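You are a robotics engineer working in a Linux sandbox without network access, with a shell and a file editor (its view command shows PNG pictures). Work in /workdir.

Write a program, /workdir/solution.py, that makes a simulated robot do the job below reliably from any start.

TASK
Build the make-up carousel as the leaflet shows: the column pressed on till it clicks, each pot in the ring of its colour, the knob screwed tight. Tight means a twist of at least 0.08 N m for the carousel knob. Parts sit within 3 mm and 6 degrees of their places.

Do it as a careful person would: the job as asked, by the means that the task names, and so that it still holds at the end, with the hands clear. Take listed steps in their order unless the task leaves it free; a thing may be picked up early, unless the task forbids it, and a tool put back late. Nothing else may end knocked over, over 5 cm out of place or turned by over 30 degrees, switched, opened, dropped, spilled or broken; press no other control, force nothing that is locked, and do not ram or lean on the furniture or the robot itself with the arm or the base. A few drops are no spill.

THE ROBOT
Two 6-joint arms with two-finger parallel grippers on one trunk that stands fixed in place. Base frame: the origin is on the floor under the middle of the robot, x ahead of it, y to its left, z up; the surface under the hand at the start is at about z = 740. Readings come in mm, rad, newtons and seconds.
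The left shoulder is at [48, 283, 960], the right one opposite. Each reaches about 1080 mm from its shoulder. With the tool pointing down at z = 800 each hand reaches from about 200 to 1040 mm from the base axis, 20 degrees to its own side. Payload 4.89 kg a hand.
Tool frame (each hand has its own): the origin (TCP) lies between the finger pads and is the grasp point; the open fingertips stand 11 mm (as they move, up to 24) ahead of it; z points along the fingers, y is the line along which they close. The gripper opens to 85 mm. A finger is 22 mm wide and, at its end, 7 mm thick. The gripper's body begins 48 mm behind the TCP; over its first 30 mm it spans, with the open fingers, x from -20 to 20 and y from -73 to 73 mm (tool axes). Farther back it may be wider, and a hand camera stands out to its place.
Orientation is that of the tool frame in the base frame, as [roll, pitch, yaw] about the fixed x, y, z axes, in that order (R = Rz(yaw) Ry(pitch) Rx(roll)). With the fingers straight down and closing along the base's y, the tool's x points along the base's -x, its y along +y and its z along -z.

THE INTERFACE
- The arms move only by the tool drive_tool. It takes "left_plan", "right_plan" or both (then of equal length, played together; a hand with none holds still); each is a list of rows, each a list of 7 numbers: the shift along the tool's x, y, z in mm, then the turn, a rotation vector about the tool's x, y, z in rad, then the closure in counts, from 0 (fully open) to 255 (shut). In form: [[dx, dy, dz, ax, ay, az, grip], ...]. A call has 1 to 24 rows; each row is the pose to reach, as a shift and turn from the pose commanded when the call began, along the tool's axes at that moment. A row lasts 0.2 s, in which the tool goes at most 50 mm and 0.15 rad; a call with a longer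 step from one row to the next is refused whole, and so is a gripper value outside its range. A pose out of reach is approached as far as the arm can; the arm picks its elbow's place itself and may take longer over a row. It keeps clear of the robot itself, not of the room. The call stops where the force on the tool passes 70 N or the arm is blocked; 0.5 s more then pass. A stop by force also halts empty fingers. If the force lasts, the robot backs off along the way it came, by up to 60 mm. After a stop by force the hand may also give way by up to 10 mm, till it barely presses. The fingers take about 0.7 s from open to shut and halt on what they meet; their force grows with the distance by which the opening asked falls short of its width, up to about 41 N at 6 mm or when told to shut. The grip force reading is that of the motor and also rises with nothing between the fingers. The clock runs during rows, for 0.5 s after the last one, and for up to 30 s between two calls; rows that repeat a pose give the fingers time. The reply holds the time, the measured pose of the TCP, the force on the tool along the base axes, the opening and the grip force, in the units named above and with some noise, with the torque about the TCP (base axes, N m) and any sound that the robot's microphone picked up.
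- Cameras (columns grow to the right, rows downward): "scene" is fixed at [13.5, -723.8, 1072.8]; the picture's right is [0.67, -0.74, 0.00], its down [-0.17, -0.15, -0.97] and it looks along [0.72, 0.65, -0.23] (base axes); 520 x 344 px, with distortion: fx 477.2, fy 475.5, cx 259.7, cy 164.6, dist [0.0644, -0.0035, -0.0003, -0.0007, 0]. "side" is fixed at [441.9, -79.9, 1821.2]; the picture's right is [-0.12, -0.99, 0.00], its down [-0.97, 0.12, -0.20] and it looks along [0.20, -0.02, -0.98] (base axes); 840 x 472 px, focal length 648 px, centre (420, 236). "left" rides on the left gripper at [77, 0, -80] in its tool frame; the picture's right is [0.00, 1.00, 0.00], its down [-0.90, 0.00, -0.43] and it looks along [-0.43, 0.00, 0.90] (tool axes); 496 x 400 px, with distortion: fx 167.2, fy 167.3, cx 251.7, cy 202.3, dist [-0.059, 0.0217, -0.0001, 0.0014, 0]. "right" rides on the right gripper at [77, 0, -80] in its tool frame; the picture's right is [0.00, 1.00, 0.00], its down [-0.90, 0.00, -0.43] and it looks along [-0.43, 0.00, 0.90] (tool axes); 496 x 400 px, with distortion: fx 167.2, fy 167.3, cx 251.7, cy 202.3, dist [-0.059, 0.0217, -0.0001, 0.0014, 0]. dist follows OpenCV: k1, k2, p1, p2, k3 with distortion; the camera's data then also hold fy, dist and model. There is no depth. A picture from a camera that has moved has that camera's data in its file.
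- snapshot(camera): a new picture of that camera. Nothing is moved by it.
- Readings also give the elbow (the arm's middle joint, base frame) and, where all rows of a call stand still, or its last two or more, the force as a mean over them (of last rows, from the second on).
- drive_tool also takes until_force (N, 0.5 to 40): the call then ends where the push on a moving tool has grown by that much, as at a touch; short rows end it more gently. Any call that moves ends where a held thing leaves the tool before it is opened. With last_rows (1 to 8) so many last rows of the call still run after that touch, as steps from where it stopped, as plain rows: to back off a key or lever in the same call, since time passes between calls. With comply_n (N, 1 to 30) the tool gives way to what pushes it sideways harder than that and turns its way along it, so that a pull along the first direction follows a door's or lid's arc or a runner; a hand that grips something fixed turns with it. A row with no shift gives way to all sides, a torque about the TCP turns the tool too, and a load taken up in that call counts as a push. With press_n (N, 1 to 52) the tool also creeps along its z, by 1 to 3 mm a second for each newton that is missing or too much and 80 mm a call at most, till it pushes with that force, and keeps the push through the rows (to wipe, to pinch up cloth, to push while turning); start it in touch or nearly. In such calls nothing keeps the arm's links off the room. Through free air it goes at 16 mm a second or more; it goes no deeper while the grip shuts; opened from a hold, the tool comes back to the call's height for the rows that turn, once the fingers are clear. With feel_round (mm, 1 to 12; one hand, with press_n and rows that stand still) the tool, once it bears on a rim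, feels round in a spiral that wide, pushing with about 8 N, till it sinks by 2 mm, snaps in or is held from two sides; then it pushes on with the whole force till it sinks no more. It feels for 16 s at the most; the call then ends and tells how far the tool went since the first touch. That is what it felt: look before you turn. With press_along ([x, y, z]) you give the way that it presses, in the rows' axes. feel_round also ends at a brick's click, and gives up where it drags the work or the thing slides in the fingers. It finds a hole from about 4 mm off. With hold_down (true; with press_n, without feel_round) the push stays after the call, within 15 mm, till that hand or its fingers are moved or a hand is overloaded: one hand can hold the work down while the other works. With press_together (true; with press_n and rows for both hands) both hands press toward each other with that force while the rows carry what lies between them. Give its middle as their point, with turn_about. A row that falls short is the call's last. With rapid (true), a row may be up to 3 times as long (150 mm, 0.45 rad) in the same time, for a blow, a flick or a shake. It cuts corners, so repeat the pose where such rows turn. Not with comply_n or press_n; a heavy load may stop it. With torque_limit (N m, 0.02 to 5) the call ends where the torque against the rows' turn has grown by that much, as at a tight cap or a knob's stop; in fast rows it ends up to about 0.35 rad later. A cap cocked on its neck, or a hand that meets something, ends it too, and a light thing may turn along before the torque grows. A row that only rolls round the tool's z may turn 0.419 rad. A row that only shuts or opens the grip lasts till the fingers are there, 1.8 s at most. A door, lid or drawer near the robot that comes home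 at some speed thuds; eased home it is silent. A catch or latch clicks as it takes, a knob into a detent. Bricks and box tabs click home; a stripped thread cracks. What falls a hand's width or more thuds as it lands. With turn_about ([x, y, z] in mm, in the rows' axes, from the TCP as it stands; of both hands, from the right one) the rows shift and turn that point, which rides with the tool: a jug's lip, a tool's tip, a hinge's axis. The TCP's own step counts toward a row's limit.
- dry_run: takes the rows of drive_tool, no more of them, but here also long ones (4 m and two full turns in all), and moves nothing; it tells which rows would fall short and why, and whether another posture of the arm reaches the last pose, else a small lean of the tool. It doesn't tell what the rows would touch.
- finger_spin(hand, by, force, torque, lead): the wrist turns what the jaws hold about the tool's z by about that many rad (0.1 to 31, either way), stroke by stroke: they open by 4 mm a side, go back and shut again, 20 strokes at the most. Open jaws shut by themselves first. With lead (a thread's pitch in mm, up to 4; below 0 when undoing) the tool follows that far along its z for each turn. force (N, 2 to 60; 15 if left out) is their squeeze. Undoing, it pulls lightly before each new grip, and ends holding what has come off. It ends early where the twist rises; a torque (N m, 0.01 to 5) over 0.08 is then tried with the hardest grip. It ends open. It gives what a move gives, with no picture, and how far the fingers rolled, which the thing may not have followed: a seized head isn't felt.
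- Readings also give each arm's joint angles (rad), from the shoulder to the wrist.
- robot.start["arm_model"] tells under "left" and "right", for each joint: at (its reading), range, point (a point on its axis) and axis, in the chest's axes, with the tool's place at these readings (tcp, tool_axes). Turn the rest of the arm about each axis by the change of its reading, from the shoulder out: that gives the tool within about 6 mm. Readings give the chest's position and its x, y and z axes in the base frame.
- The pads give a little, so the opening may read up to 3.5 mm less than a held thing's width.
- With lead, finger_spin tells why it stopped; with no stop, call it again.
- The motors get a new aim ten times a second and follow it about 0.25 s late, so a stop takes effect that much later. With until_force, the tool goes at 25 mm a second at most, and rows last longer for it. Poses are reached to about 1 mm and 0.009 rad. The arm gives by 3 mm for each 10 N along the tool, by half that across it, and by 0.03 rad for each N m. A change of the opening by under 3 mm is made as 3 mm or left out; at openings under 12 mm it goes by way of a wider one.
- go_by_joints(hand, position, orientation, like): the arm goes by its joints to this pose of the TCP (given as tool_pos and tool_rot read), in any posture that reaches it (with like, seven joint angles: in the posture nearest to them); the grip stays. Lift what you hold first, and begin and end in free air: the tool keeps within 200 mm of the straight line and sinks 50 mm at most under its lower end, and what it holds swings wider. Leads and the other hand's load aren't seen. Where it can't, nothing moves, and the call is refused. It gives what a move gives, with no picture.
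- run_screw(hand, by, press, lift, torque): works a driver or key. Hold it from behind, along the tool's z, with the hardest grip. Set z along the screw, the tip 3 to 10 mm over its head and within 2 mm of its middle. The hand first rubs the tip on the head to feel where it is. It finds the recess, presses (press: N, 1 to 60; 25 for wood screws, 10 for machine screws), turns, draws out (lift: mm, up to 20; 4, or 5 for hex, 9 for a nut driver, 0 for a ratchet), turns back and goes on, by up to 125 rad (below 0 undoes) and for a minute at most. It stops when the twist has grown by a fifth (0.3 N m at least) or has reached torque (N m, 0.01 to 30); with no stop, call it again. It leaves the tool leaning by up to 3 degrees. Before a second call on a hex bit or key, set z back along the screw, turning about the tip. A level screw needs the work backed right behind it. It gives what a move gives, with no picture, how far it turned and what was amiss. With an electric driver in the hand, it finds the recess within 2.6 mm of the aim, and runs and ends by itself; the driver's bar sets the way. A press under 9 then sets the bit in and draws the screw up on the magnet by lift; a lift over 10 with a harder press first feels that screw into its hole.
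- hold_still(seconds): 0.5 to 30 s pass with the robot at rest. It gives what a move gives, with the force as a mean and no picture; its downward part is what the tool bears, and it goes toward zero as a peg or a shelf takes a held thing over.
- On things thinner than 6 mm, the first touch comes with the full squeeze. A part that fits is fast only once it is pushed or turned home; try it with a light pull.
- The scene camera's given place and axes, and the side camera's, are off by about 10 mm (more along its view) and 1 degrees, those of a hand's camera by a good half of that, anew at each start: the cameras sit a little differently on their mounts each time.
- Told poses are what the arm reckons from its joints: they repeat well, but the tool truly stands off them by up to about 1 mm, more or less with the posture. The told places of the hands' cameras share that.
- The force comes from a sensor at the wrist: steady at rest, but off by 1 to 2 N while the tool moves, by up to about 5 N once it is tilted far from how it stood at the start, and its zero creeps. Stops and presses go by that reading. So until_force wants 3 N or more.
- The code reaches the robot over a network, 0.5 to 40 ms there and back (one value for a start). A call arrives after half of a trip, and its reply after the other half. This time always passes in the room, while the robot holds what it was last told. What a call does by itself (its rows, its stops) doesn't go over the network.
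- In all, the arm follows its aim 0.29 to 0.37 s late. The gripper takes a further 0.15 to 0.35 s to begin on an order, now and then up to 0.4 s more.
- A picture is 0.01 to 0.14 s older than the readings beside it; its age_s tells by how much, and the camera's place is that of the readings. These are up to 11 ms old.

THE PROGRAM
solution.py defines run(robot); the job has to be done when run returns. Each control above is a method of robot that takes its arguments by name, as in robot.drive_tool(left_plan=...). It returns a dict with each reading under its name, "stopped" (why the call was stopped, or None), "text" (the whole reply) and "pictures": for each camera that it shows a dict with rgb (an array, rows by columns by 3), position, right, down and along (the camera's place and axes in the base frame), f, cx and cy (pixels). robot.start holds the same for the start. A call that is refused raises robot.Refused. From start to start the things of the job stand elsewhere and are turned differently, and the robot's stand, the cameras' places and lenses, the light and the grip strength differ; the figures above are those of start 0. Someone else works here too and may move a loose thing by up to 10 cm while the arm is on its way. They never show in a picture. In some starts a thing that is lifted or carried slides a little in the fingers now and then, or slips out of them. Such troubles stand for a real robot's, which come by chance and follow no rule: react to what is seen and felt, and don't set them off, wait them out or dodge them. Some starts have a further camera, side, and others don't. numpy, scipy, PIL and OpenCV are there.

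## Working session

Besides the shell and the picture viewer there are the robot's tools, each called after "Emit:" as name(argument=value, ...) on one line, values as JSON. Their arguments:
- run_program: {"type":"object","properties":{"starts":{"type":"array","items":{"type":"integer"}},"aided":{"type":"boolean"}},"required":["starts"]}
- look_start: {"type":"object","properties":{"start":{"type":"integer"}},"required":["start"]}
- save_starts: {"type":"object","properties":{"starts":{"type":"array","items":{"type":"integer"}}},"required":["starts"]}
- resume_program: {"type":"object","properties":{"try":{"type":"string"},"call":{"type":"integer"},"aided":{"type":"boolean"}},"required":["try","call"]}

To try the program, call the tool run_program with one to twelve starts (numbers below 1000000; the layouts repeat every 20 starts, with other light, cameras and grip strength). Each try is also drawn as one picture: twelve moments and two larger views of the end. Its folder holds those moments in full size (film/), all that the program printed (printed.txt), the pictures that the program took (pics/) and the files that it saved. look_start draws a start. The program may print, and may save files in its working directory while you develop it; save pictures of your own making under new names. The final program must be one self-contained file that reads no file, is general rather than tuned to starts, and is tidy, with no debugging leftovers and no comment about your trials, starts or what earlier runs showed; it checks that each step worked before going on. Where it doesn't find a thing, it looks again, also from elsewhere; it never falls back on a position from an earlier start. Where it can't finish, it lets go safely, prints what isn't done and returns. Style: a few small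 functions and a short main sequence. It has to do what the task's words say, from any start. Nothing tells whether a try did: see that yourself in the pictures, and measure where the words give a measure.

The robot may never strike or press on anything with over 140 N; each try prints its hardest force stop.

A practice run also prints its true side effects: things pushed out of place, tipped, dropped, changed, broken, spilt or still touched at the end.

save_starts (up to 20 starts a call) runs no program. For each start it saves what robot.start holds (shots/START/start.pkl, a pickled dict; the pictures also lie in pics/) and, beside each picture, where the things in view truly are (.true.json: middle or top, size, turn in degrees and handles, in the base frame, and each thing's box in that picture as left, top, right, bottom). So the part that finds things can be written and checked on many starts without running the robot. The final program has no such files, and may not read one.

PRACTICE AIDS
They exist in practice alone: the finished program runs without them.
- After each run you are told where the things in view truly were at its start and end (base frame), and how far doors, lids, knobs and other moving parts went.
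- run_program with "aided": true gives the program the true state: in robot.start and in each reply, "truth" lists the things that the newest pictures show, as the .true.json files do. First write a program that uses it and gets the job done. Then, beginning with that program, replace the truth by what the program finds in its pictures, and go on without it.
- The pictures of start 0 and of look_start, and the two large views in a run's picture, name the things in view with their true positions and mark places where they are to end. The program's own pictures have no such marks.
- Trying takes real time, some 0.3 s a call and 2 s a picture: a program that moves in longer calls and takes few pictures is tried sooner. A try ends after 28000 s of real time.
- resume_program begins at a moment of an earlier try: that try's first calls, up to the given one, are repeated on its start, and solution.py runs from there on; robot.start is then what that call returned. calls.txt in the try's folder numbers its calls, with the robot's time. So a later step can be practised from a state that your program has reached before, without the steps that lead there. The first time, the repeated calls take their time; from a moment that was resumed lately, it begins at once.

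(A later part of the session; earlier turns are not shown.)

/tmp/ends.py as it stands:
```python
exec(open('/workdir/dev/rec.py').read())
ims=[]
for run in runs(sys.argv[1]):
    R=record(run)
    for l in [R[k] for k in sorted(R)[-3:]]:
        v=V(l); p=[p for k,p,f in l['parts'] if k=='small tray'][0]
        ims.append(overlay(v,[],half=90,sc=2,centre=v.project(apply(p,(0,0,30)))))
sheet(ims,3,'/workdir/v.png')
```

Emit:
run_program(starts=[330,331,332,333,334,335,336,337,338,339])

```text
start 330: the program ran to its end; ended at 938 s after 444 calls; force stops 0; side effects: none; picture: runs/040_start330/film.png
truly, at the start (base frame, mm): carousel foot middle [682.0, -60.0, 774.0], turned -89.0 degrees; bearing ring middle [678.0, -180.0, 755.0], turned -81.0 degrees; large carousel tray middle [758.0, 254.0, 771.0], turned 117.0 degrees; tray divider middle [836.0, 15.0, 771.0], turned 1.0 degrees; tray divider middle [837.0, -33.0, 771.0], turned 1.0 degrees; tray divider middle [837.0, -81.0, 771.0], turned 1.0 degrees; tray divider middle [838.0, -129.0, 771.0], turned 1.0 degrees; small carousel tray middle [813.0, -306.0, 773.0], turned -171.0 degrees; teal brush pot middle [554.0, -166.0, 763.0], turned 50.0 degrees; purple brush pot middle [654.0, -259.0, 772.0], turned 151.0 degrees; yellow brush pot middle [632.0, -438.0, 764.0], turned 22.0 degrees; carousel column middle [604.0, 164.0, 817.0], turned -89.0 degrees; carousel knob middle [578.0, 217.0, 763.0], turned -4.0 degrees; carousel parts board middle [722.0, -59.0, 750.0], turned -89.0 degrees; carousel leaflet middle [1020.0, -60.0, 873.0], turned -90.0 degrees
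truly, at the end (base frame, mm): carousel foot middle [682.0, -59.0, 774.0], turned -89.0 degrees; bearing ring middle [682.0, -59.0, 771.0], turned -9.0 degrees; large carousel tray middle [681.0, -59.0, 801.0], turned 112.0 degrees; tray divider middle [633.0, -79.0, 805.0], turned 22.0 degrees; tray divider middle [661.0, -10.0, 805.0], turned -68.0 degrees; tray divider middle [701.0, -108.0, 805.0], turned -68.0 degrees; tray divider middle [730.0, -39.0, 805.0], turned 22.0 degrees; small carousel tray middle [682.0, -60.0, 912.0], turned -179.0 degrees; teal brush pot middle [681.0, -17.0, 908.0], turned -41.0 degrees; purple brush pot middle [644.0, -82.0, 915.0], turned 168.0 degrees; yellow brush pot middle [720.0, -81.0, 911.0], turned -4.0 degrees; carousel column middle [681.0, -59.0, 881.0], turned -99.0 degrees; carousel knob middle [681.0, -59.0, 954.0], turned 165.0 degrees
The carousel is built.

start 331: the program ran to its end; ended at 1075 s after 504 calls; force stops 0; side effects: none; picture: runs/040_start331/film.png
truly, at the start (base frame, mm): carousel foot middle [697.0, -46.0, 774.0], turned 84.0 degrees; bearing ring middle [562.0, 25.0, 754.0], turned 138.0 degrees; large carousel tray middle [782.0, 217.0, 771.0], turned -95.0 degrees; tray divider middle [840.0, 62.0, 771.0], turned 0.0 degrees; tray divider middle [840.0, 14.0, 771.0], turned 0.0 degrees; tray divider middle [840.0, -34.0, 771.0], turned 0.0 degrees; tray divider middle [840.0, -82.0, 771.0], turned 0.0 degrees; small carousel tray middle [783.0, -326.0, 773.0], turned -61.0 degrees; teal brush pot middle [567.0, -177.0, 765.0], turned 162.0 degrees; purple brush pot middle [672.0, -160.0, 772.0], turned 112.0 degrees; yellow brush pot middle [465.0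, -290.0, 760.0], turned -23.0 degrees; carousel column middle [610.0, 215.0, 817.0], turned -90.0 degrees; carousel knob middle [513.0, 267.0, 755.0], turned 61.0 degrees; carousel parts board middle [725.0, -10.0, 750.0], turned -90.0 degrees
truly, at the end (base frame, mm): carousel foot middle [685.0, -19.0, 774.0], turned 84.0 degrees; bearing ring middle [685.0, -18.0, 771.0], turned 138.0 degrees; large carousel tray middle [685.0, -19.0, 801.0], turned -107.0 degrees; tray divider middle [669.0, -68.0, 805.0], turned 73.0 degrees; tray divider middle [635.0, -3.0, 805.0], turned -17.0 degrees; tray divider middle [735.0, -35.0, 805.0], turned -17.0 degrees; tray divider middle [700.0, 31.0, 805.0], turned 73.0 degrees; small carousel tray middle [685.0, -18.0, 912.0], turned 11.0 degrees; teal brush pot middle [693.0, -61.0, 908.0], turned 98.0 degrees; purple brush pot middle [717.0, 11.0, 915.0], turned 60.0 degrees; yellow brush pot middle [643.0, -4.0, 911.0], turned -41.0 degrees; carousel column middle [685.0, -19.0, 881.0], turned -108.0 degrees; carousel knob middle [685.0, -19.0, 954.0], turned -130.0 degrees
Trouble: the divider slipped out of the fingers.
Trouble: the divider slipped out of the fingers.
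The carousel is built.

start 332: the program ran to its end; ended at 1163 s after 527 calls; force stops 0; side effects: none; picture: runs/040_start332/film.png
truly, at the start (base frame, mm): carousel foot middle [615.0, -10.0, 774.0], turned 1.0 degrees; bearing ring middle [649.0, 109.0, 755.0], turned -147.0 degrees; large carousel tray middle [709.0, 293.0, 771.0], turned 0.0 degrees; tray divider middle [801.0, 34.0, 771.0], turned -1.0 degrees; tray divider middle [801.0, -14.0, 771.0], turned -1.0 degrees; tray divider middle [800.0, -62.0, 771.0], turned -1.0 degrees; tray divider middle [800.0, -110.0, 771.0], turned -1.0 degrees; small carousel tray middle [748.0, -286.0, 773.0], turned 38.0 degrees; teal brush pot middle [549.0, -197.0, 765.0], turned -136.0 degrees; purple brush pot middle [578.0, -267.0, 772.0], turned -91.0 degrees; yellow brush pot middle [583.0, -381.0, 768.0], turned 100.0 degrees; carousel column middle [573.0, 190.0, 817.0], turned -91.0 degrees; carousel knob middle [533.0, 307.0, 763.0], turned -133.0 degrees; carousel parts board middle [685.0, -36.0, 750.0], turned -91.0 degrees; carousel leaflet middle [970.0, -60.0, 873.0], turned -90.0 degrees
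truly, at the end (base frame, mm): carousel foot middle [615.0, -11.0, 774.0], turned 1.0 degrees; bearing ring middle [615.0, -11.0, 771.0], turned 139.0 degrees; large carousel tray middle [614.0, -12.0, 801.0], turned -17.0 degrees; tray divider middle [665.0, -27.0, 805.0], turned -17.0 degrees; tray divider middle [599.0, -62.0, 805.0], turned 73.0 degrees; tray divider middle [630.0, 39.0, 805.0], turned 73.0 degrees; tray divider middle [565.0, 4.0, 805.0], turned -17.0 degrees; small carousel tray middle [614.0, -12.0, 912.0], turned 24.0 degrees; teal brush pot middle [632.0, -52.0, 908.0], turned 173.0 degrees; purple brush pot middle [641.0, 23.0, 915.0], turned 8.0 degrees; yellow brush pot middle [570.0, -7.0, 911.0], turned 94.0 degrees; carousel column middle [614.0, -12.0, 881.0], turned -111.0 degrees; carousel knob middle [614.0, -12.0, 954.0], turned -19.0 degrees
Trouble: the small tray is no longer where it was.
Trouble: the knob slipped out of the fingers.
The carousel is built.

start 333: the program ran to its end; ended at 1051 s after 476 calls; force stops 0; side effects: none; picture: runs/040_start333/film.png
truly, at the start (base frame, mm): carousel foot middle [483.0, -65.0, 774.0], turned 120.0 degrees; bearing ring middle [510.0, 90.0, 755.0], turned -90.0 degrees; large carousel tray middle [664.0, 234.0, 771.0], turned -172.0 degrees; tray divider middle [740.0, 12.0, 771.0], turned 0.0 degrees; tray divider middle [740.0, -36.0, 771.0], turned 0.0 degrees; tray divider middle [740.0, -84.0, 771.0], turned 0.0 degrees; tray divider middle [740.0, -132.0, 771.0], turned 0.0 degrees; small carousel tray middle [709.0, -280.0, 773.0], turned -10.0 degrees; teal brush pot middle [520.0, -210.0, 765.0], turned -90.0 degrees; purple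 brush pot middle [563.0, -292.0, 772.0], turned -90.0 degrees; yellow brush pot middle [590.0, -410.0, 768.0], turned 177.0 degrees; carousel column middle [510.0, 165.0, 817.0], turned -90.0 degrees; carousel knob middle [484.0, 357.0, 755.0], turned 45.0 degrees; carousel parts board middle [625.0, -60.0, 750.0], turned -90.0 degrees
truly, at the end (base frame, mm): carousel foot middle [540.0, -44.0, 774.0], turned 120.0 degrees; bearing ring middle [541.0, -45.0, 771.0], turned -151.0 degrees; large carousel tray middle [541.0, -44.0, 801.0], turned -173.0 degrees; tray divider middle [489.0, -51.0, 805.0], turned 7.0 degrees; tray divider middle [534.0, 8.0, 805.0], turned -82.0 degrees; tray divider middle [548.0, -96.0, 805.0], turned -83.0 degrees; tray divider middle [593.0, -38.0, 805.0], turned 7.0 degrees; small carousel tray middle [541.0, -45.0, 912.0], turned 69.0 degrees; teal brush pot middle [582.0, -60.0, 908.0], turned -155.0 degrees; purple brush pot middle [535.0, -1.0, 915.0], turned -154.0 degrees; yellow brush pot middle [507.0, -73.0, 911.0], turned -146.0 degrees; carousel column middle [541.0, -44.0, 881.0], turned -98.0 degrees; carousel knob middle [541.0, -44.0, 954.0], turned 125.0 degrees
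The carousel is built.

start 334: the program ran to its end; ended at 940 s after 456 calls; force stops 0; side effects: none; picture: runs/040_start334/film.png
truly, at the start (base frame, mm): carousel foot middle [569.0, -114.0, 774.0], turned -106.0 degrees; bearing ring middle [552.0, 37.0, 755.0], turned -88.0 degrees; large carousel tray middle [708.0, 164.0, 771.0], turned 5.0 degrees; tray divider middle [785.0, -32.0, 771.0], turned 2.0 degrees; tray divider middle [786.0, -80.0, 771.0], turned 2.0 degrees; tray divider middle [788.0, -128.0, 771.0], turned 2.0 degrees; tray divider middle [790.0, -176.0, 771.0], turned 2.0 degrees; small carousel tray middle [741.0, -331.0, 773.0], turned -88.0 degrees; teal brush pot middle [533.0, -282.0, 765.0], turned -94.0 degrees; purple brush pot middle [651.0, -449.0, 772.0], turned 158.0 degrees; yellow brush pot middle [509.0, -385.0, 765.0], turned 92.0 degrees; carousel column middle [549.0, 112.0, 817.0], turned -88.0 degrees; carousel knob middle [550.0, 241.0, 763.0], turned 49.0 degrees; carousel parts board middle [672.0, -108.0, 750.0], turned -88.0 degrees
truly, at the end (base frame, mm): carousel foot middle [588.0, -114.0, 774.0], turned -106.0 degrees; bearing ring middle [588.0, -114.0, 771.0], turned -163.0 degrees; large carousel tray middle [587.0, -114.0, 801.0], turned 2.0 degrees; tray divider middle [535.0, -115.0, 805.0], turned 2.0 degrees; tray divider middle [585.0, -61.0, 805.0], turned -88.0 degrees; tray divider middle [589.0, -166.0, 805.0], turned -88.0 degrees; tray divider middle [640.0, -112.0, 805.0], turned 2.0 degrees; small carousel tray middle [587.0, -113.0, 912.0], turned -107.0 degrees; teal brush pot middle [546.0, -101.0, 908.0], turned -143.0 degrees; purple brush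 pot middle [598.0, -156.0, 915.0], turned 97.0 degrees; yellow brush pot middle [619.0, -84.0, 911.0], turned 134.0 degrees; carousel column middle [587.0, -114.0, 881.0], turned -101.0 degrees; carousel knob middle [587.0, -114.0, 954.0], turned 30.0 degrees
The carousel is built.

start 335: the program ran to its end; ended at 962 s after 455 calls; force stops 0; side effects: none; picture: runs/040_start335/film.png
truly, at the start (base frame, mm): carousel foot middle [551.0, -24.0, 774.0], turned 67.0 degrees; bearing ring middle [560.0, 140.0, 755.0], turned -90.0 degrees; large carousel tray middle [725.0, 257.0, 771.0], turned 26.0 degrees; tray divider middle [790.0, 62.0, 771.0], turned 0.0 degrees; tray divider middle [790.0, 14.0, 771.0], turned 0.0 degrees; tray divider middle [790.0, -34.0, 771.0], turned 0.0 degrees; tray divider middle [790.0, -82.0, 771.0], turned 0.0 degrees; small carousel tray middle [758.0, -291.0, 773.0], turned -115.0 degrees; teal brush pot middle [581.0, -167.0, 765.0], turned 148.0 degrees; purple brush pot middle [570.0, -242.0, 772.0], turned -90.0 degrees; yellow brush pot middle [619.0, -323.0, 768.0], turned 177.0 degrees; carousel column middle [560.0, 215.0, 817.0], turned -90.0 degrees; carousel knob middle [454.0, 294.0, 755.0], turned -8.0 degrees; carousel parts board middle [675.0, -10.0, 750.0], turned -90.0 degrees
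truly, at the end (base frame, mm): carousel foot middle [580.0, -19.0, 774.0], turned 67.0 degrees; bearing ring middle [580.0, -19.0, 771.0], turned -151.0 degrees; large carousel tray middle [580.0, -19.0, 801.0], turned 15.0 degrees; tray divider middle [529.0, -32.0, 805.0], turned 15.0 degrees; tray divider middle [566.0, 32.0, 805.0], turned -75.0 degrees; tray divider middle [593.0, -69.0, 805.0], turned -75.0 degrees; tray divider middle [631.0, -6.0, 805.0], turned 15.0 degrees; small carousel tray middle [580.0, -19.0, 912.0], turned -119.0 degrees; teal brush pot middle [541.0, 3.0, 908.0], turned 42.0 degrees; purple brush pot middle [581.0, -62.0, 915.0], turned 108.0 degrees; yellow brush pot middle [617.0, 4.0, 911.0], turned -152.0 degrees; carousel column middle [580.0, -19.0, 881.0], turned -93.0 degrees; carousel knob middle [580.0, -19.0, 954.0], turned 171.0 degrees
The carousel is built.

start 336: the program ran to its end; ended at 999 s after 477 calls; force stops 0; side effects: none; picture: runs/040_start336/film.png
truly, at the start (base frame, mm): carousel foot middle [744.0, -168.0, 774.0], turned -90.0 degrees; bearing ring middle [622.0, -199.0, 755.0], turned 100.0 degrees; large carousel tray middle [823.0, 106.0, 771.0], turned 170.0 degrees; tray divider middle [899.0, -95.0, 771.0], turned 0.0 degrees; tray divider middle [899.0, -143.0, 771.0], turned 0.0 degrees; tray divider middle [899.0, -191.0, 771.0], turned 0.0 degrees; tray divider middle [900.0, -239.0, 771.0], turned 0.0 degrees; small carousel tray middle [846.0, -392.0, 773.0], turned -90.0 degrees; teal brush pot middle [680.0, -336.0, 765.0], turned -139.0 degrees; purple brush pot middle [819.0, -517.0, 772.0], turned 41.0 degrees; yellow brush pot middle [714.0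, -423.0, 768.0], turned 37.0 degrees; carousel column middle [668.0, 57.0, 817.0], turned -90.0 degrees; carousel knob middle [647.0, 110.0, 763.0], turned 150.0 degrees
truly, at the end (base frame, mm): carousel foot middle [688.0, -74.0, 774.0], turned -89.0 degrees; bearing ring middle [687.0, -75.0, 771.0], turned 98.0 degrees; large carousel tray middle [688.0, -75.0, 801.0], turned 170.0 degrees; tray divider middle [679.0, -126.0, 805.0], turned -100.0 degrees; tray divider middle [697.0, -23.0, 805.0], turned 80.0 degrees; tray divider middle [635.0, -65.0, 805.0], turned -10.0 degrees; tray divider middle [740.0, -84.0, 805.0], turned -10.0 degrees; small carousel tray middle [687.0, -75.0, 912.0], turned -85.0 degrees; teal brush pot middle [644.0, -78.0, 908.0], turned -134.0 degrees; purple brush pot middle [712.0, -110.0, 915.0], turned -4.0 degrees; yellow brush pot middle [707.0, -35.0, 911.0], turned 87.0 degrees; carousel column middle [688.0, -75.0, 881.0], turned -69.0 degrees; carousel knob middle [688.0, -75.0, 954.0], turned 152.0 degrees
Trouble: the yellow is no longer where it was.
The carousel is built.

start 337: the program ran to its end; ended at 941 s after 438 calls; force stops 0; side effects: none; picture: runs/040_start337/film.png
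truly, at the start (base frame, mm): carousel foot middle [686.0, -62.0, 774.0], turned -82.0 degrees; bearing ring middle [669.0, 109.0, 755.0], turned -91.0 degrees; large carousel tray middle [845.0, 224.0, 771.0], turned -73.0 degrees; tray divider middle [899.0, 29.0, 771.0], turned -1.0 degrees; tray divider middle [898.0, -19.0, 771.0], turned -1.0 degrees; tray divider middle [898.0, -67.0, 771.0], turned -1.0 degrees; tray divider middle [897.0, -115.0, 771.0], turned -1.0 degrees; small carousel tray middle [840.0, -336.0, 773.0], turned 137.0 degrees; teal brush pot middle [614.0, -201.0, 764.0], turned -138.0 degrees; purple brush pot middle [676.0, -273.0, 772.0], turned -91.0 degrees; yellow brush pot middle [629.0, -352.0, 768.0], turned -56.0 degrees; carousel column middle [670.0, 184.0, 817.0], turned -91.0 degrees; carousel knob middle [573.0, 348.0, 755.0], turned 104.0 degrees; carousel parts board middle [783.0, -42.0, 750.0], turned -91.0 degrees
truly, at the end (base frame, mm): carousel foot middle [686.0, -62.0, 774.0], turned -82.0 degrees; bearing ring middle [686.0, -62.0, 771.0], turned -167.0 degrees; large carousel tray middle [686.0, -62.0, 801.0], turned -85.0 degrees; tray divider middle [633.0, -67.0, 805.0], turned 5.0 degrees; tray divider middle [681.0, -9.0, 805.0], turned -84.0 degrees; tray divider middle [691.0, -115.0, 805.0], turned -85.0 degrees; tray divider middle [739.0, -57.0, 805.0], turned 5.0 degrees; small carousel tray middle [686.0, -62.0, 912.0], turned 123.0 degrees; teal brush pot middle [723.0, -38.0, 908.0], turned -138.0 degrees; purple brush pot middle [647.0, -42.0, 915.0], turned -90.0 degrees; yellow brush pot middle [689.0, -105.0, 911.0], turned -146.0 degrees; carousel column middle [686.0, -62.0, 881.0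], turned -101.0 degrees; carousel knob middle [686.0, -62.0, 954.0], turned 93.0 degrees
The carousel is built.

start 338: the program ran to its end; ended at 973 s after 445 calls; force stops 0; side effects: none; picture: runs/040_start338/film.png
truly, at the start (base frame, mm): carousel foot middle [576.0, -68.0, 774.0], turned 46.0 degrees; bearing ring middle [529.0, 83.0, 755.0], turned -5.0 degrees; large carousel tray middle [715.0, 175.0, 771.0], turned -90.0 degrees; tray divider middle [790.0, 12.0, 771.0], turned 0.0 degrees; tray divider middle [790.0, -36.0, 771.0], turned 0.0 degrees; tray divider middle [790.0, -84.0, 771.0], turned 0.0 degrees; tray divider middle [790.0, -132.0, 771.0], turned 0.0 degrees; small carousel tray middle [735.0, -285.0, 773.0], turned -90.0 degrees; teal brush pot middle [592.0, -232.0, 765.0], turned -163.0 degrees; purple brush pot middle [546.0, -294.0, 772.0], turned 88.0 degrees; yellow brush pot middle [595.0, -442.0, 760.0], turned 109.0 degrees; carousel column middle [560.0, 165.0, 817.0], turned -90.0 degrees; carousel knob middle [575.0, 270.0, 763.0], turned -50.0 degrees; carousel parts board middle [675.0, -60.0, 750.0], turned -90.0 degrees
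truly, at the end (base frame, mm): carousel foot middle [576.0, -69.0, 774.0], turned 46.0 degrees; bearing ring middle [576.0, -69.0, 771.0], turned -51.0 degrees; large carousel tray middle [576.0, -69.0, 801.0], turned -96.0 degrees; tray divider middle [523.0, -64.0, 805.0], turned -6.0 degrees; tray divider middle [580.0, -18.0, 805.0], turned -96.0 degrees; tray divider middle [571.0, -122.0, 805.0], turned -96.0 degrees; tray divider middle [628.0, -74.0, 805.0], turned -6.0 degrees; small carousel tray middle [576.0, -69.0, 912.0], turned -97.0 degrees; teal brush pot middle [532.0, -64.0, 908.0], turned 128.0 degrees; purple brush pot middle [592.0, -110.0, 915.0], turned -7.0 degrees; yellow brush pot middle [602.0, -34.0, 911.0], turned 160.0 degrees; carousel column middle [576.0, -69.0, 881.0], turned -95.0 degrees; carousel knob middle [576.0, -69.0, 954.0], turned 124.0 degrees
The carousel is built.

start 339: the program ran to its end; ended at 952 s after 443 calls; force stops 0; side effects: none; picture: runs/040_start339/film.png
truly, at the start (base frame, mm): carousel foot middle [506.0, -107.0, 774.0], turned -11.0 degrees; bearing ring middle [559.0, 18.0, 755.0], turned 2.0 degrees; large carousel tray middle [693.0, 195.0, 771.0], turned 91.0 degrees; tray divider middle [760.0, -23.0, 771.0], turned 0.0 degrees; tray divider middle [761.0, -71.0, 771.0], turned 0.0 degrees; tray divider middle [761.0, -119.0, 771.0], turned 0.0 degrees; tray divider middle [761.0, -167.0, 771.0], turned 0.0 degrees; small carousel tray middle [693.0, -382.0, 773.0], turned -19.0 degrees; teal brush pot middle [487.0, -262.0, 765.0], turned -66.0 degrees; purple brush pot middle [541.0, -327.0, 772.0], turned -90.0 degrees; yellow brush pot middle [345.0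, -404.0, 760.0], turned 80.0 degrees; carousel column middle [530.0, 130.0, 817.0], turned -90.0 degrees; carousel knob middle [494.0, 189.0, 763.0], turned 126.0 degrees; carousel parts board middle [646.0, -95.0, 750.0], turned -90.0 degrees
truly, at the end (base frame, mm): carousel foot middle [578.0, -96.0, 774.0], turned -12.0 degrees; bearing ring middle [578.0, -96.0, 771.0], turned -76.0 degrees; large carousel tray middle [577.0, -96.0, 801.0], turned 80.0 degrees; tray divider middle [586.0, -43.0, 805.0], turned 80.0 degrees; tray divider middle [569.0, -147.0, 805.0], turned 80.0 degrees; tray divider middle [630.0, -104.0, 805.0], turned -10.0 degrees; tray divider middle [525.0, -87.0, 805.0], turned -10.0 degrees; small carousel tray middle [577.0, -96.0, 912.0], turned -32.0 degrees; teal brush pot middle [554.0, -132.0, 908.0], turned -8.0 degrees; purple brush pot middle [621.0, -97.0, 915.0], turned -64.0 degrees; yellow brush pot middle [556.0, -57.0, 911.0], turned 15.0 degrees; carousel column middle [577.0, -96.0, 881.0], turned -100.0 degrees; carousel knob middle [577.0, -96.0, 954.0], turned 125.0 degrees
The carousel is built.
```

```bash
cd /workdir && cat dev/ends.py && python3 dev/ends.py 040 && ls runs/040_start330 runs/040_start330/film
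```

```text
import sys,glob,numpy as np,cv2
from PIL import Image
tiles=[]
for d in sorted(glob.glob(f'/workdir/runs/{sys.argv[1]}*')):
    F=sorted(glob.glob(d+'/pics/*.png'),key=lambda f:int(f.split('/')[-1].split('_')[0]))[-3:]
    row=[]
    for f,(x,y) in zip(F,((0,0),(0,0),(0,0))):
        im=np.array(Image.open(f).convert('RGB'))[0:270,100:400]; im=(255*(im/255.)**0.7).astype(np.uint8); row.append(im)
    t=np.ascontiguousarray(np.hstack(row)); cv2.putText(t,d.split('start')[-1],(4,20),0,0.7,(255,0,0),2); tiles.append(t)
if len(tiles)%2: tiles.append(0*tiles[0])
Image.fromarray(np.vstack([np.hstack(tiles[i:i+2]) for i in range(0,len(tiles),2)])).save('/workdir/v.png')
runs/040_start330:
calls.txt
film
film.png
pics
printed.txt
solution.py

runs/040_start330/film:
00_0s.png
01_45s.png
02_74s.png
03_125s.png
04_165s.png
05_231s.png
06_289s.png
07_403s.png
08_498s.png
09_696s.png
10_839s.png
11_938s.png
```

View /workdir/v.png

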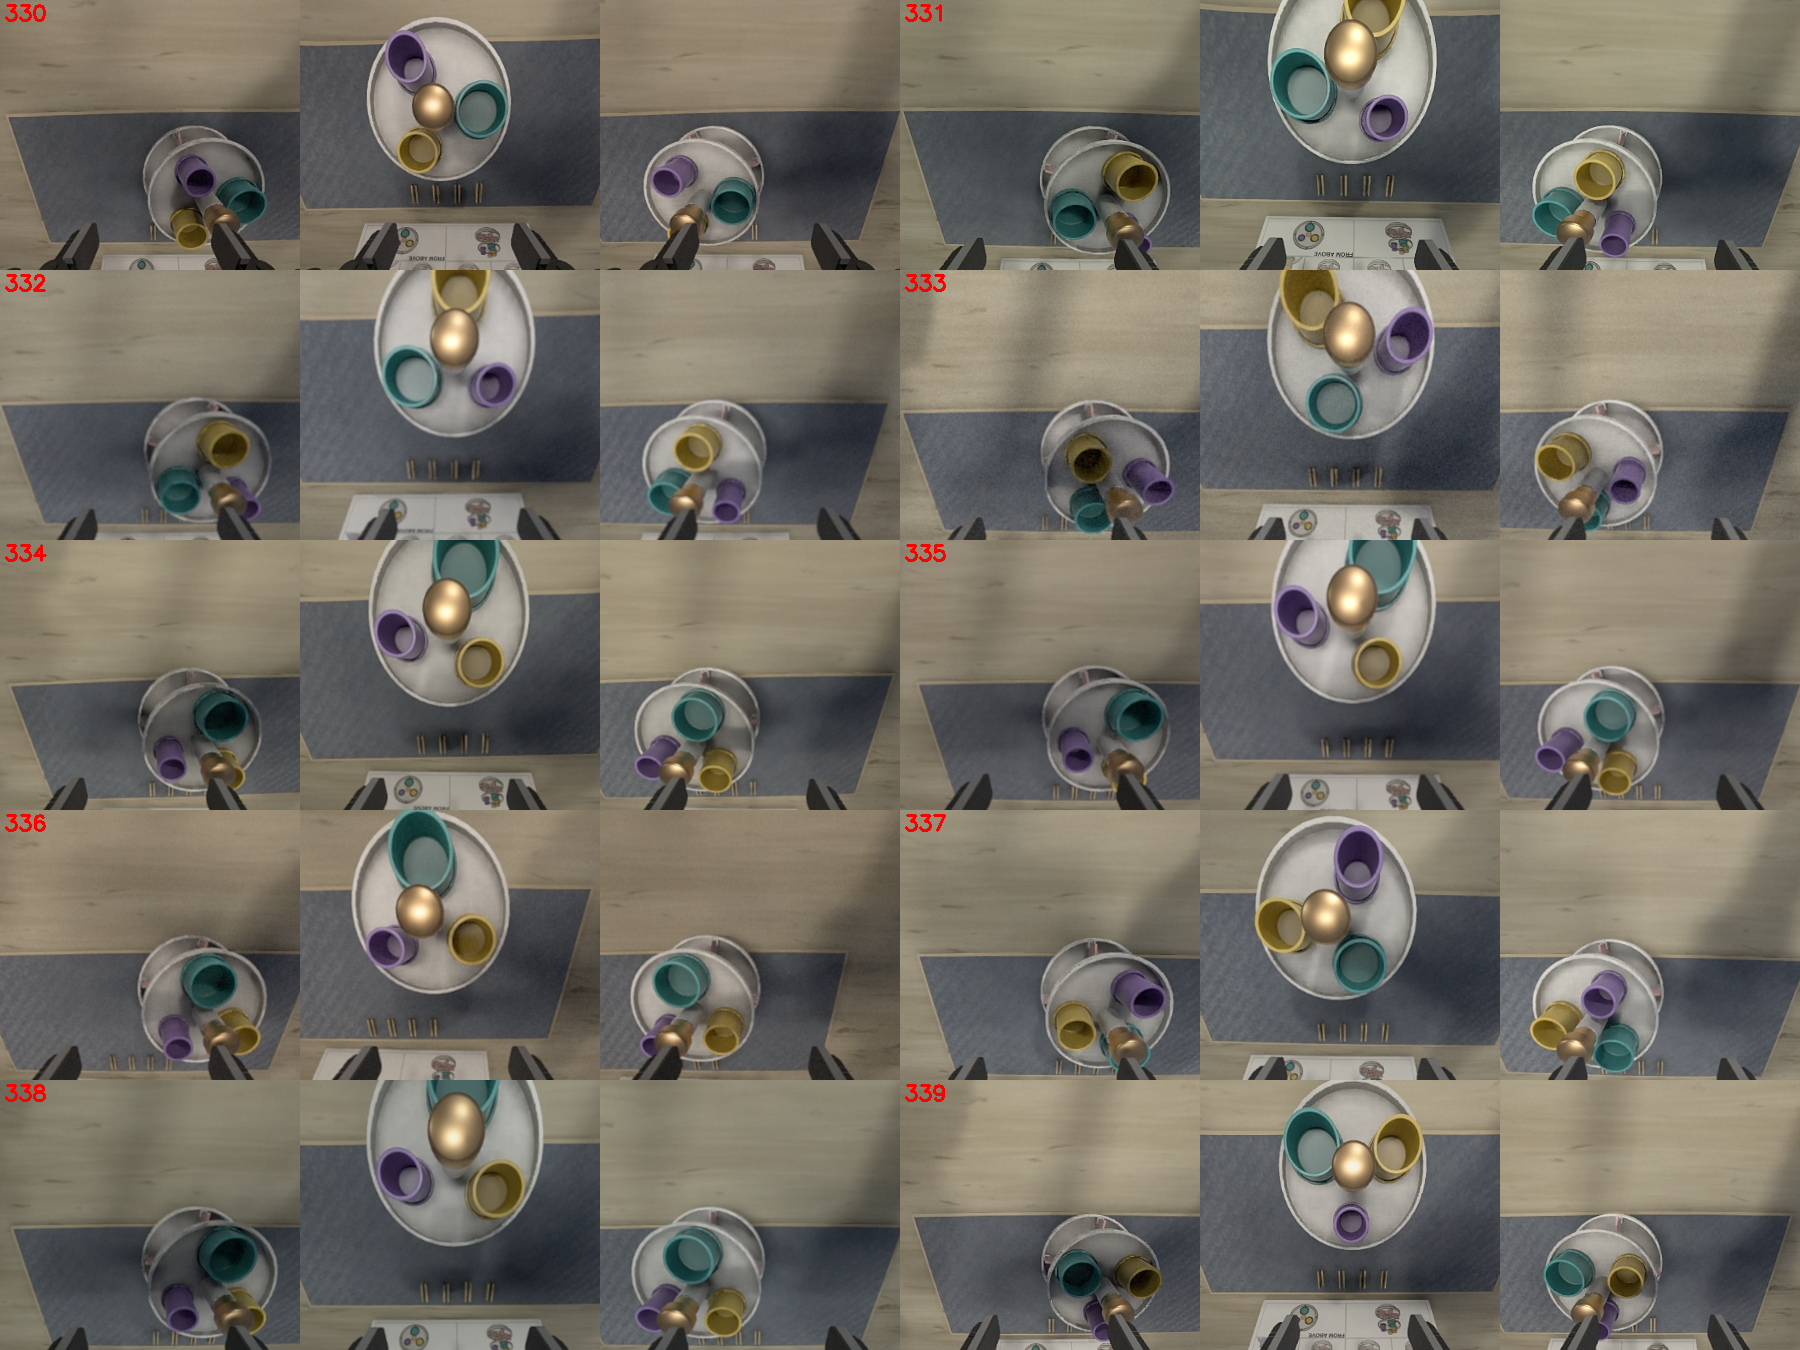

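```bash
cd /workdir && cmp solution.py runs/040_start339/solution.py && echo same; tail -30 runs/040_start332/calls.txt | cut -c1-260; for d in runs/040_*; do echo $d click=$(grep -ci click $d/calls.txt) thud=$(grep -ci thud $d/calls.txt) crack=$(grep -ci crack $d/calls.txt) spin=$(grep -c finger_spin $d/calls.txt); done
```

```text
same
498 1116.7 s drive_tool
499 1118.2 s drive_tool
500 1120.9 s drive_tool
501 1125.2 s go_by_joints
502 1129.6 s drive_tool
503 1129.6 s snapshot
504 1132.0 s drive_tool
505 1132.0 s snapshot
506 1134.0 s drive_tool
507 1134.1 s snapshot
508 1136.7 s drive_tool
509 1136.8 s snapshot
510 1139.1 s drive_tool
511 1139.2 s snapshot
512 1141.5 s drive_tool
513 1141.6 s snapshot
514 1144.8 s drive_tool
515 1144.8 s snapshot
516 1147.2 s drive_tool
517 1147.2 s snapshot
518 1149.6 s drive_tool
519 1149.6 s snapshot
520 1152.3 s drive_tool
521 1152.4 s snapshot
522 1154.8 s drive_tool
523 1154.8 s snapshot
524 1156.8 s drive_tool
525 1156.8 s snapshot
526 1161.3 s drive_tool
527 1163.1 s drive_tool
runs/040_start330 click=0 thud=0 crack=0 spin=5
runs/040_start331 click=0 thud=0 crack=0 spin=5
runs/040_start332 click=0 thud=0 crack=0 spin=5
runs/040_start333 click=0 thud=0 crack=0 spin=5
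runs/040_start334 click=0 thud=0 crack=0 spin=5
runs/040_start335 click=0 thud=0 crack=0 spin=5
runs/040_start336 click=0 thud=0 crack=0 spin=5
runs/040_start337 click=0 thud=0 crack=0 spin=5
runs/040_start338 click=0 thud=0 crack=0 spin=5
runs/040_start339 click=0 thud=0 crack=0 spin=5
```

```bash
cd /workdir && grep -nE "#|trial|earlier|start [0-9]|run [0-9]" solution.py | cut -c1-190 | head -80; echo ....; sed -n '/^def run/,$p' solution.py; grep -n -i -E "click|tight|torque" solution.py | cut -c1-200
```

```text
23:# ---------------------------------------------------------------- poses
98:# ---------------------------------------------------------------- shapes of the parts
213:TINTS = {  # log ratios: red over green, and (as the imaginary part) yellow over blue
243:# ---------------------------------------------------------------- pictures
350:# ---------------------------------------------------------------- fitting shapes to pictures
420:# ---------------------------------------------------------------- finding parts
581:        points = random.choice(shape.cloud[shape.cloud[:, 2] < 124], 80)  # the column's tip is of steel
597:    if name in ("knob", *POTS):  # too stubby for their colour to tell how they are turned
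626:# ---------------------------------------------------------------- one arm
799:# ---------------------------------------------------------------- what is known of the table
801:GRIPS = {  # height at which a part is gripped, how far the fingertips pass it, and the width there
806:SEATS = {  # what carries a part, and where on it
811:HOLDERS = [(115, y, 0) for y in (-72, -24, 24, 72)]  # where the board holds the dividers
813:SLIDE = 9  # how far a part may slide down in the fingers and still be fitted
910:            if kind == "column":  # only its shape tells it from the knob
930:        taken += [(apply(self.board, (310, y, 0)), 125) for y in range(-150, 151, 30)]  # the leaflet's pictures
1058:# ---------------------------------------------------------------- the job
1084:    # ------------------------------------------------------------ moving
1119:    # ------------------------------------------------------------ looking
1245:    # ------------------------------------------------------------ picking up and putting down
1341:    # ------------------------------------------------------------ the leaflet's steps
....
def run(robot):
    builder = Builder(robot)
    steps = [
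        ("find the parts", builder.get_ready),
        ("stand the foot level", builder.place_foot),
        ("lay the bearing on the foot", builder.fit_all, "bearing"),
        ("put the large tray on", builder.fit_all, "large tray"),
        ("slot the dividers in", builder.fit_all, "divider"),
        ("press the column on till it clicks", builder.fit_all, "column"),
        ("put the small tray on", builder.fit_all, "small tray"),
        ("stand each pot in its ring", builder.fit_all, *POTS),
        ("start the knob on its thread", builder.fit_all, "knob"),
        ("screw the knob tight", builder.screw_tight),
        ("check the pots", builder.check_pots),
    ]
    while steps and builder.keep_trying(*steps[0][1:]):
        steps.pop(0)
    builder.keep_trying(builder.withdraw)
    print(f"Not done: {'; '.join(step[0] for step in steps)}." if steps else "The carousel is built.")
644:        self.closure, self.load, self.hold, self.gripped, self.clicked = 0, None, None, 0, False
651:        self.clicked |= any(line.startswith("heard") and "snap" in line for line in reply.get("text", "").splitlines())
775:        self.read(self.robot.finger_spin(hand=self.name, by=angle, force=20, torque=0.15, lead=PITCH))
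781:    def tighten(self, torque):
782:        """Turn with the hardest grip, in small steps, till the wrist feels this torque. False if it doesn't."""
785:        rest = self.reading("wrist_torque")[2]
788:            if self.reading("wrist_torque")[2] - rest > torque:
893:        """0 where the points are well clear, more the tighter it gets, infinite where they would touch."""
1280:        hand.load, hand.hold, hand.gripped, hand.clicked, part.fallen = part, hold, hand.opening, False, False
1399:            if not hand.clicked:
1401:        if not hand.clicked:
1402:            raise Trouble("the column doesn't click")
1426:        """A part that doesn't sit right counts as loose again; for the column its click is proof enough."""
1453:    def screw_tight(self):
1454:        """One hand holds the column, which would turn along, while the other turns the knob till it is tight."""
1470:            tight = any(hand.spin(10) and hand.tighten(0.18) for _ in range(8))
1477:        if not (tight and self.sits_right(knob, hand)):
1478:            raise Trouble("the knob is not screwed tight")
1511:        ("press the column on till it clicks", builder.fit_all, "column"),
1515:        ("screw the knob tight", builder.screw_tight),
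```

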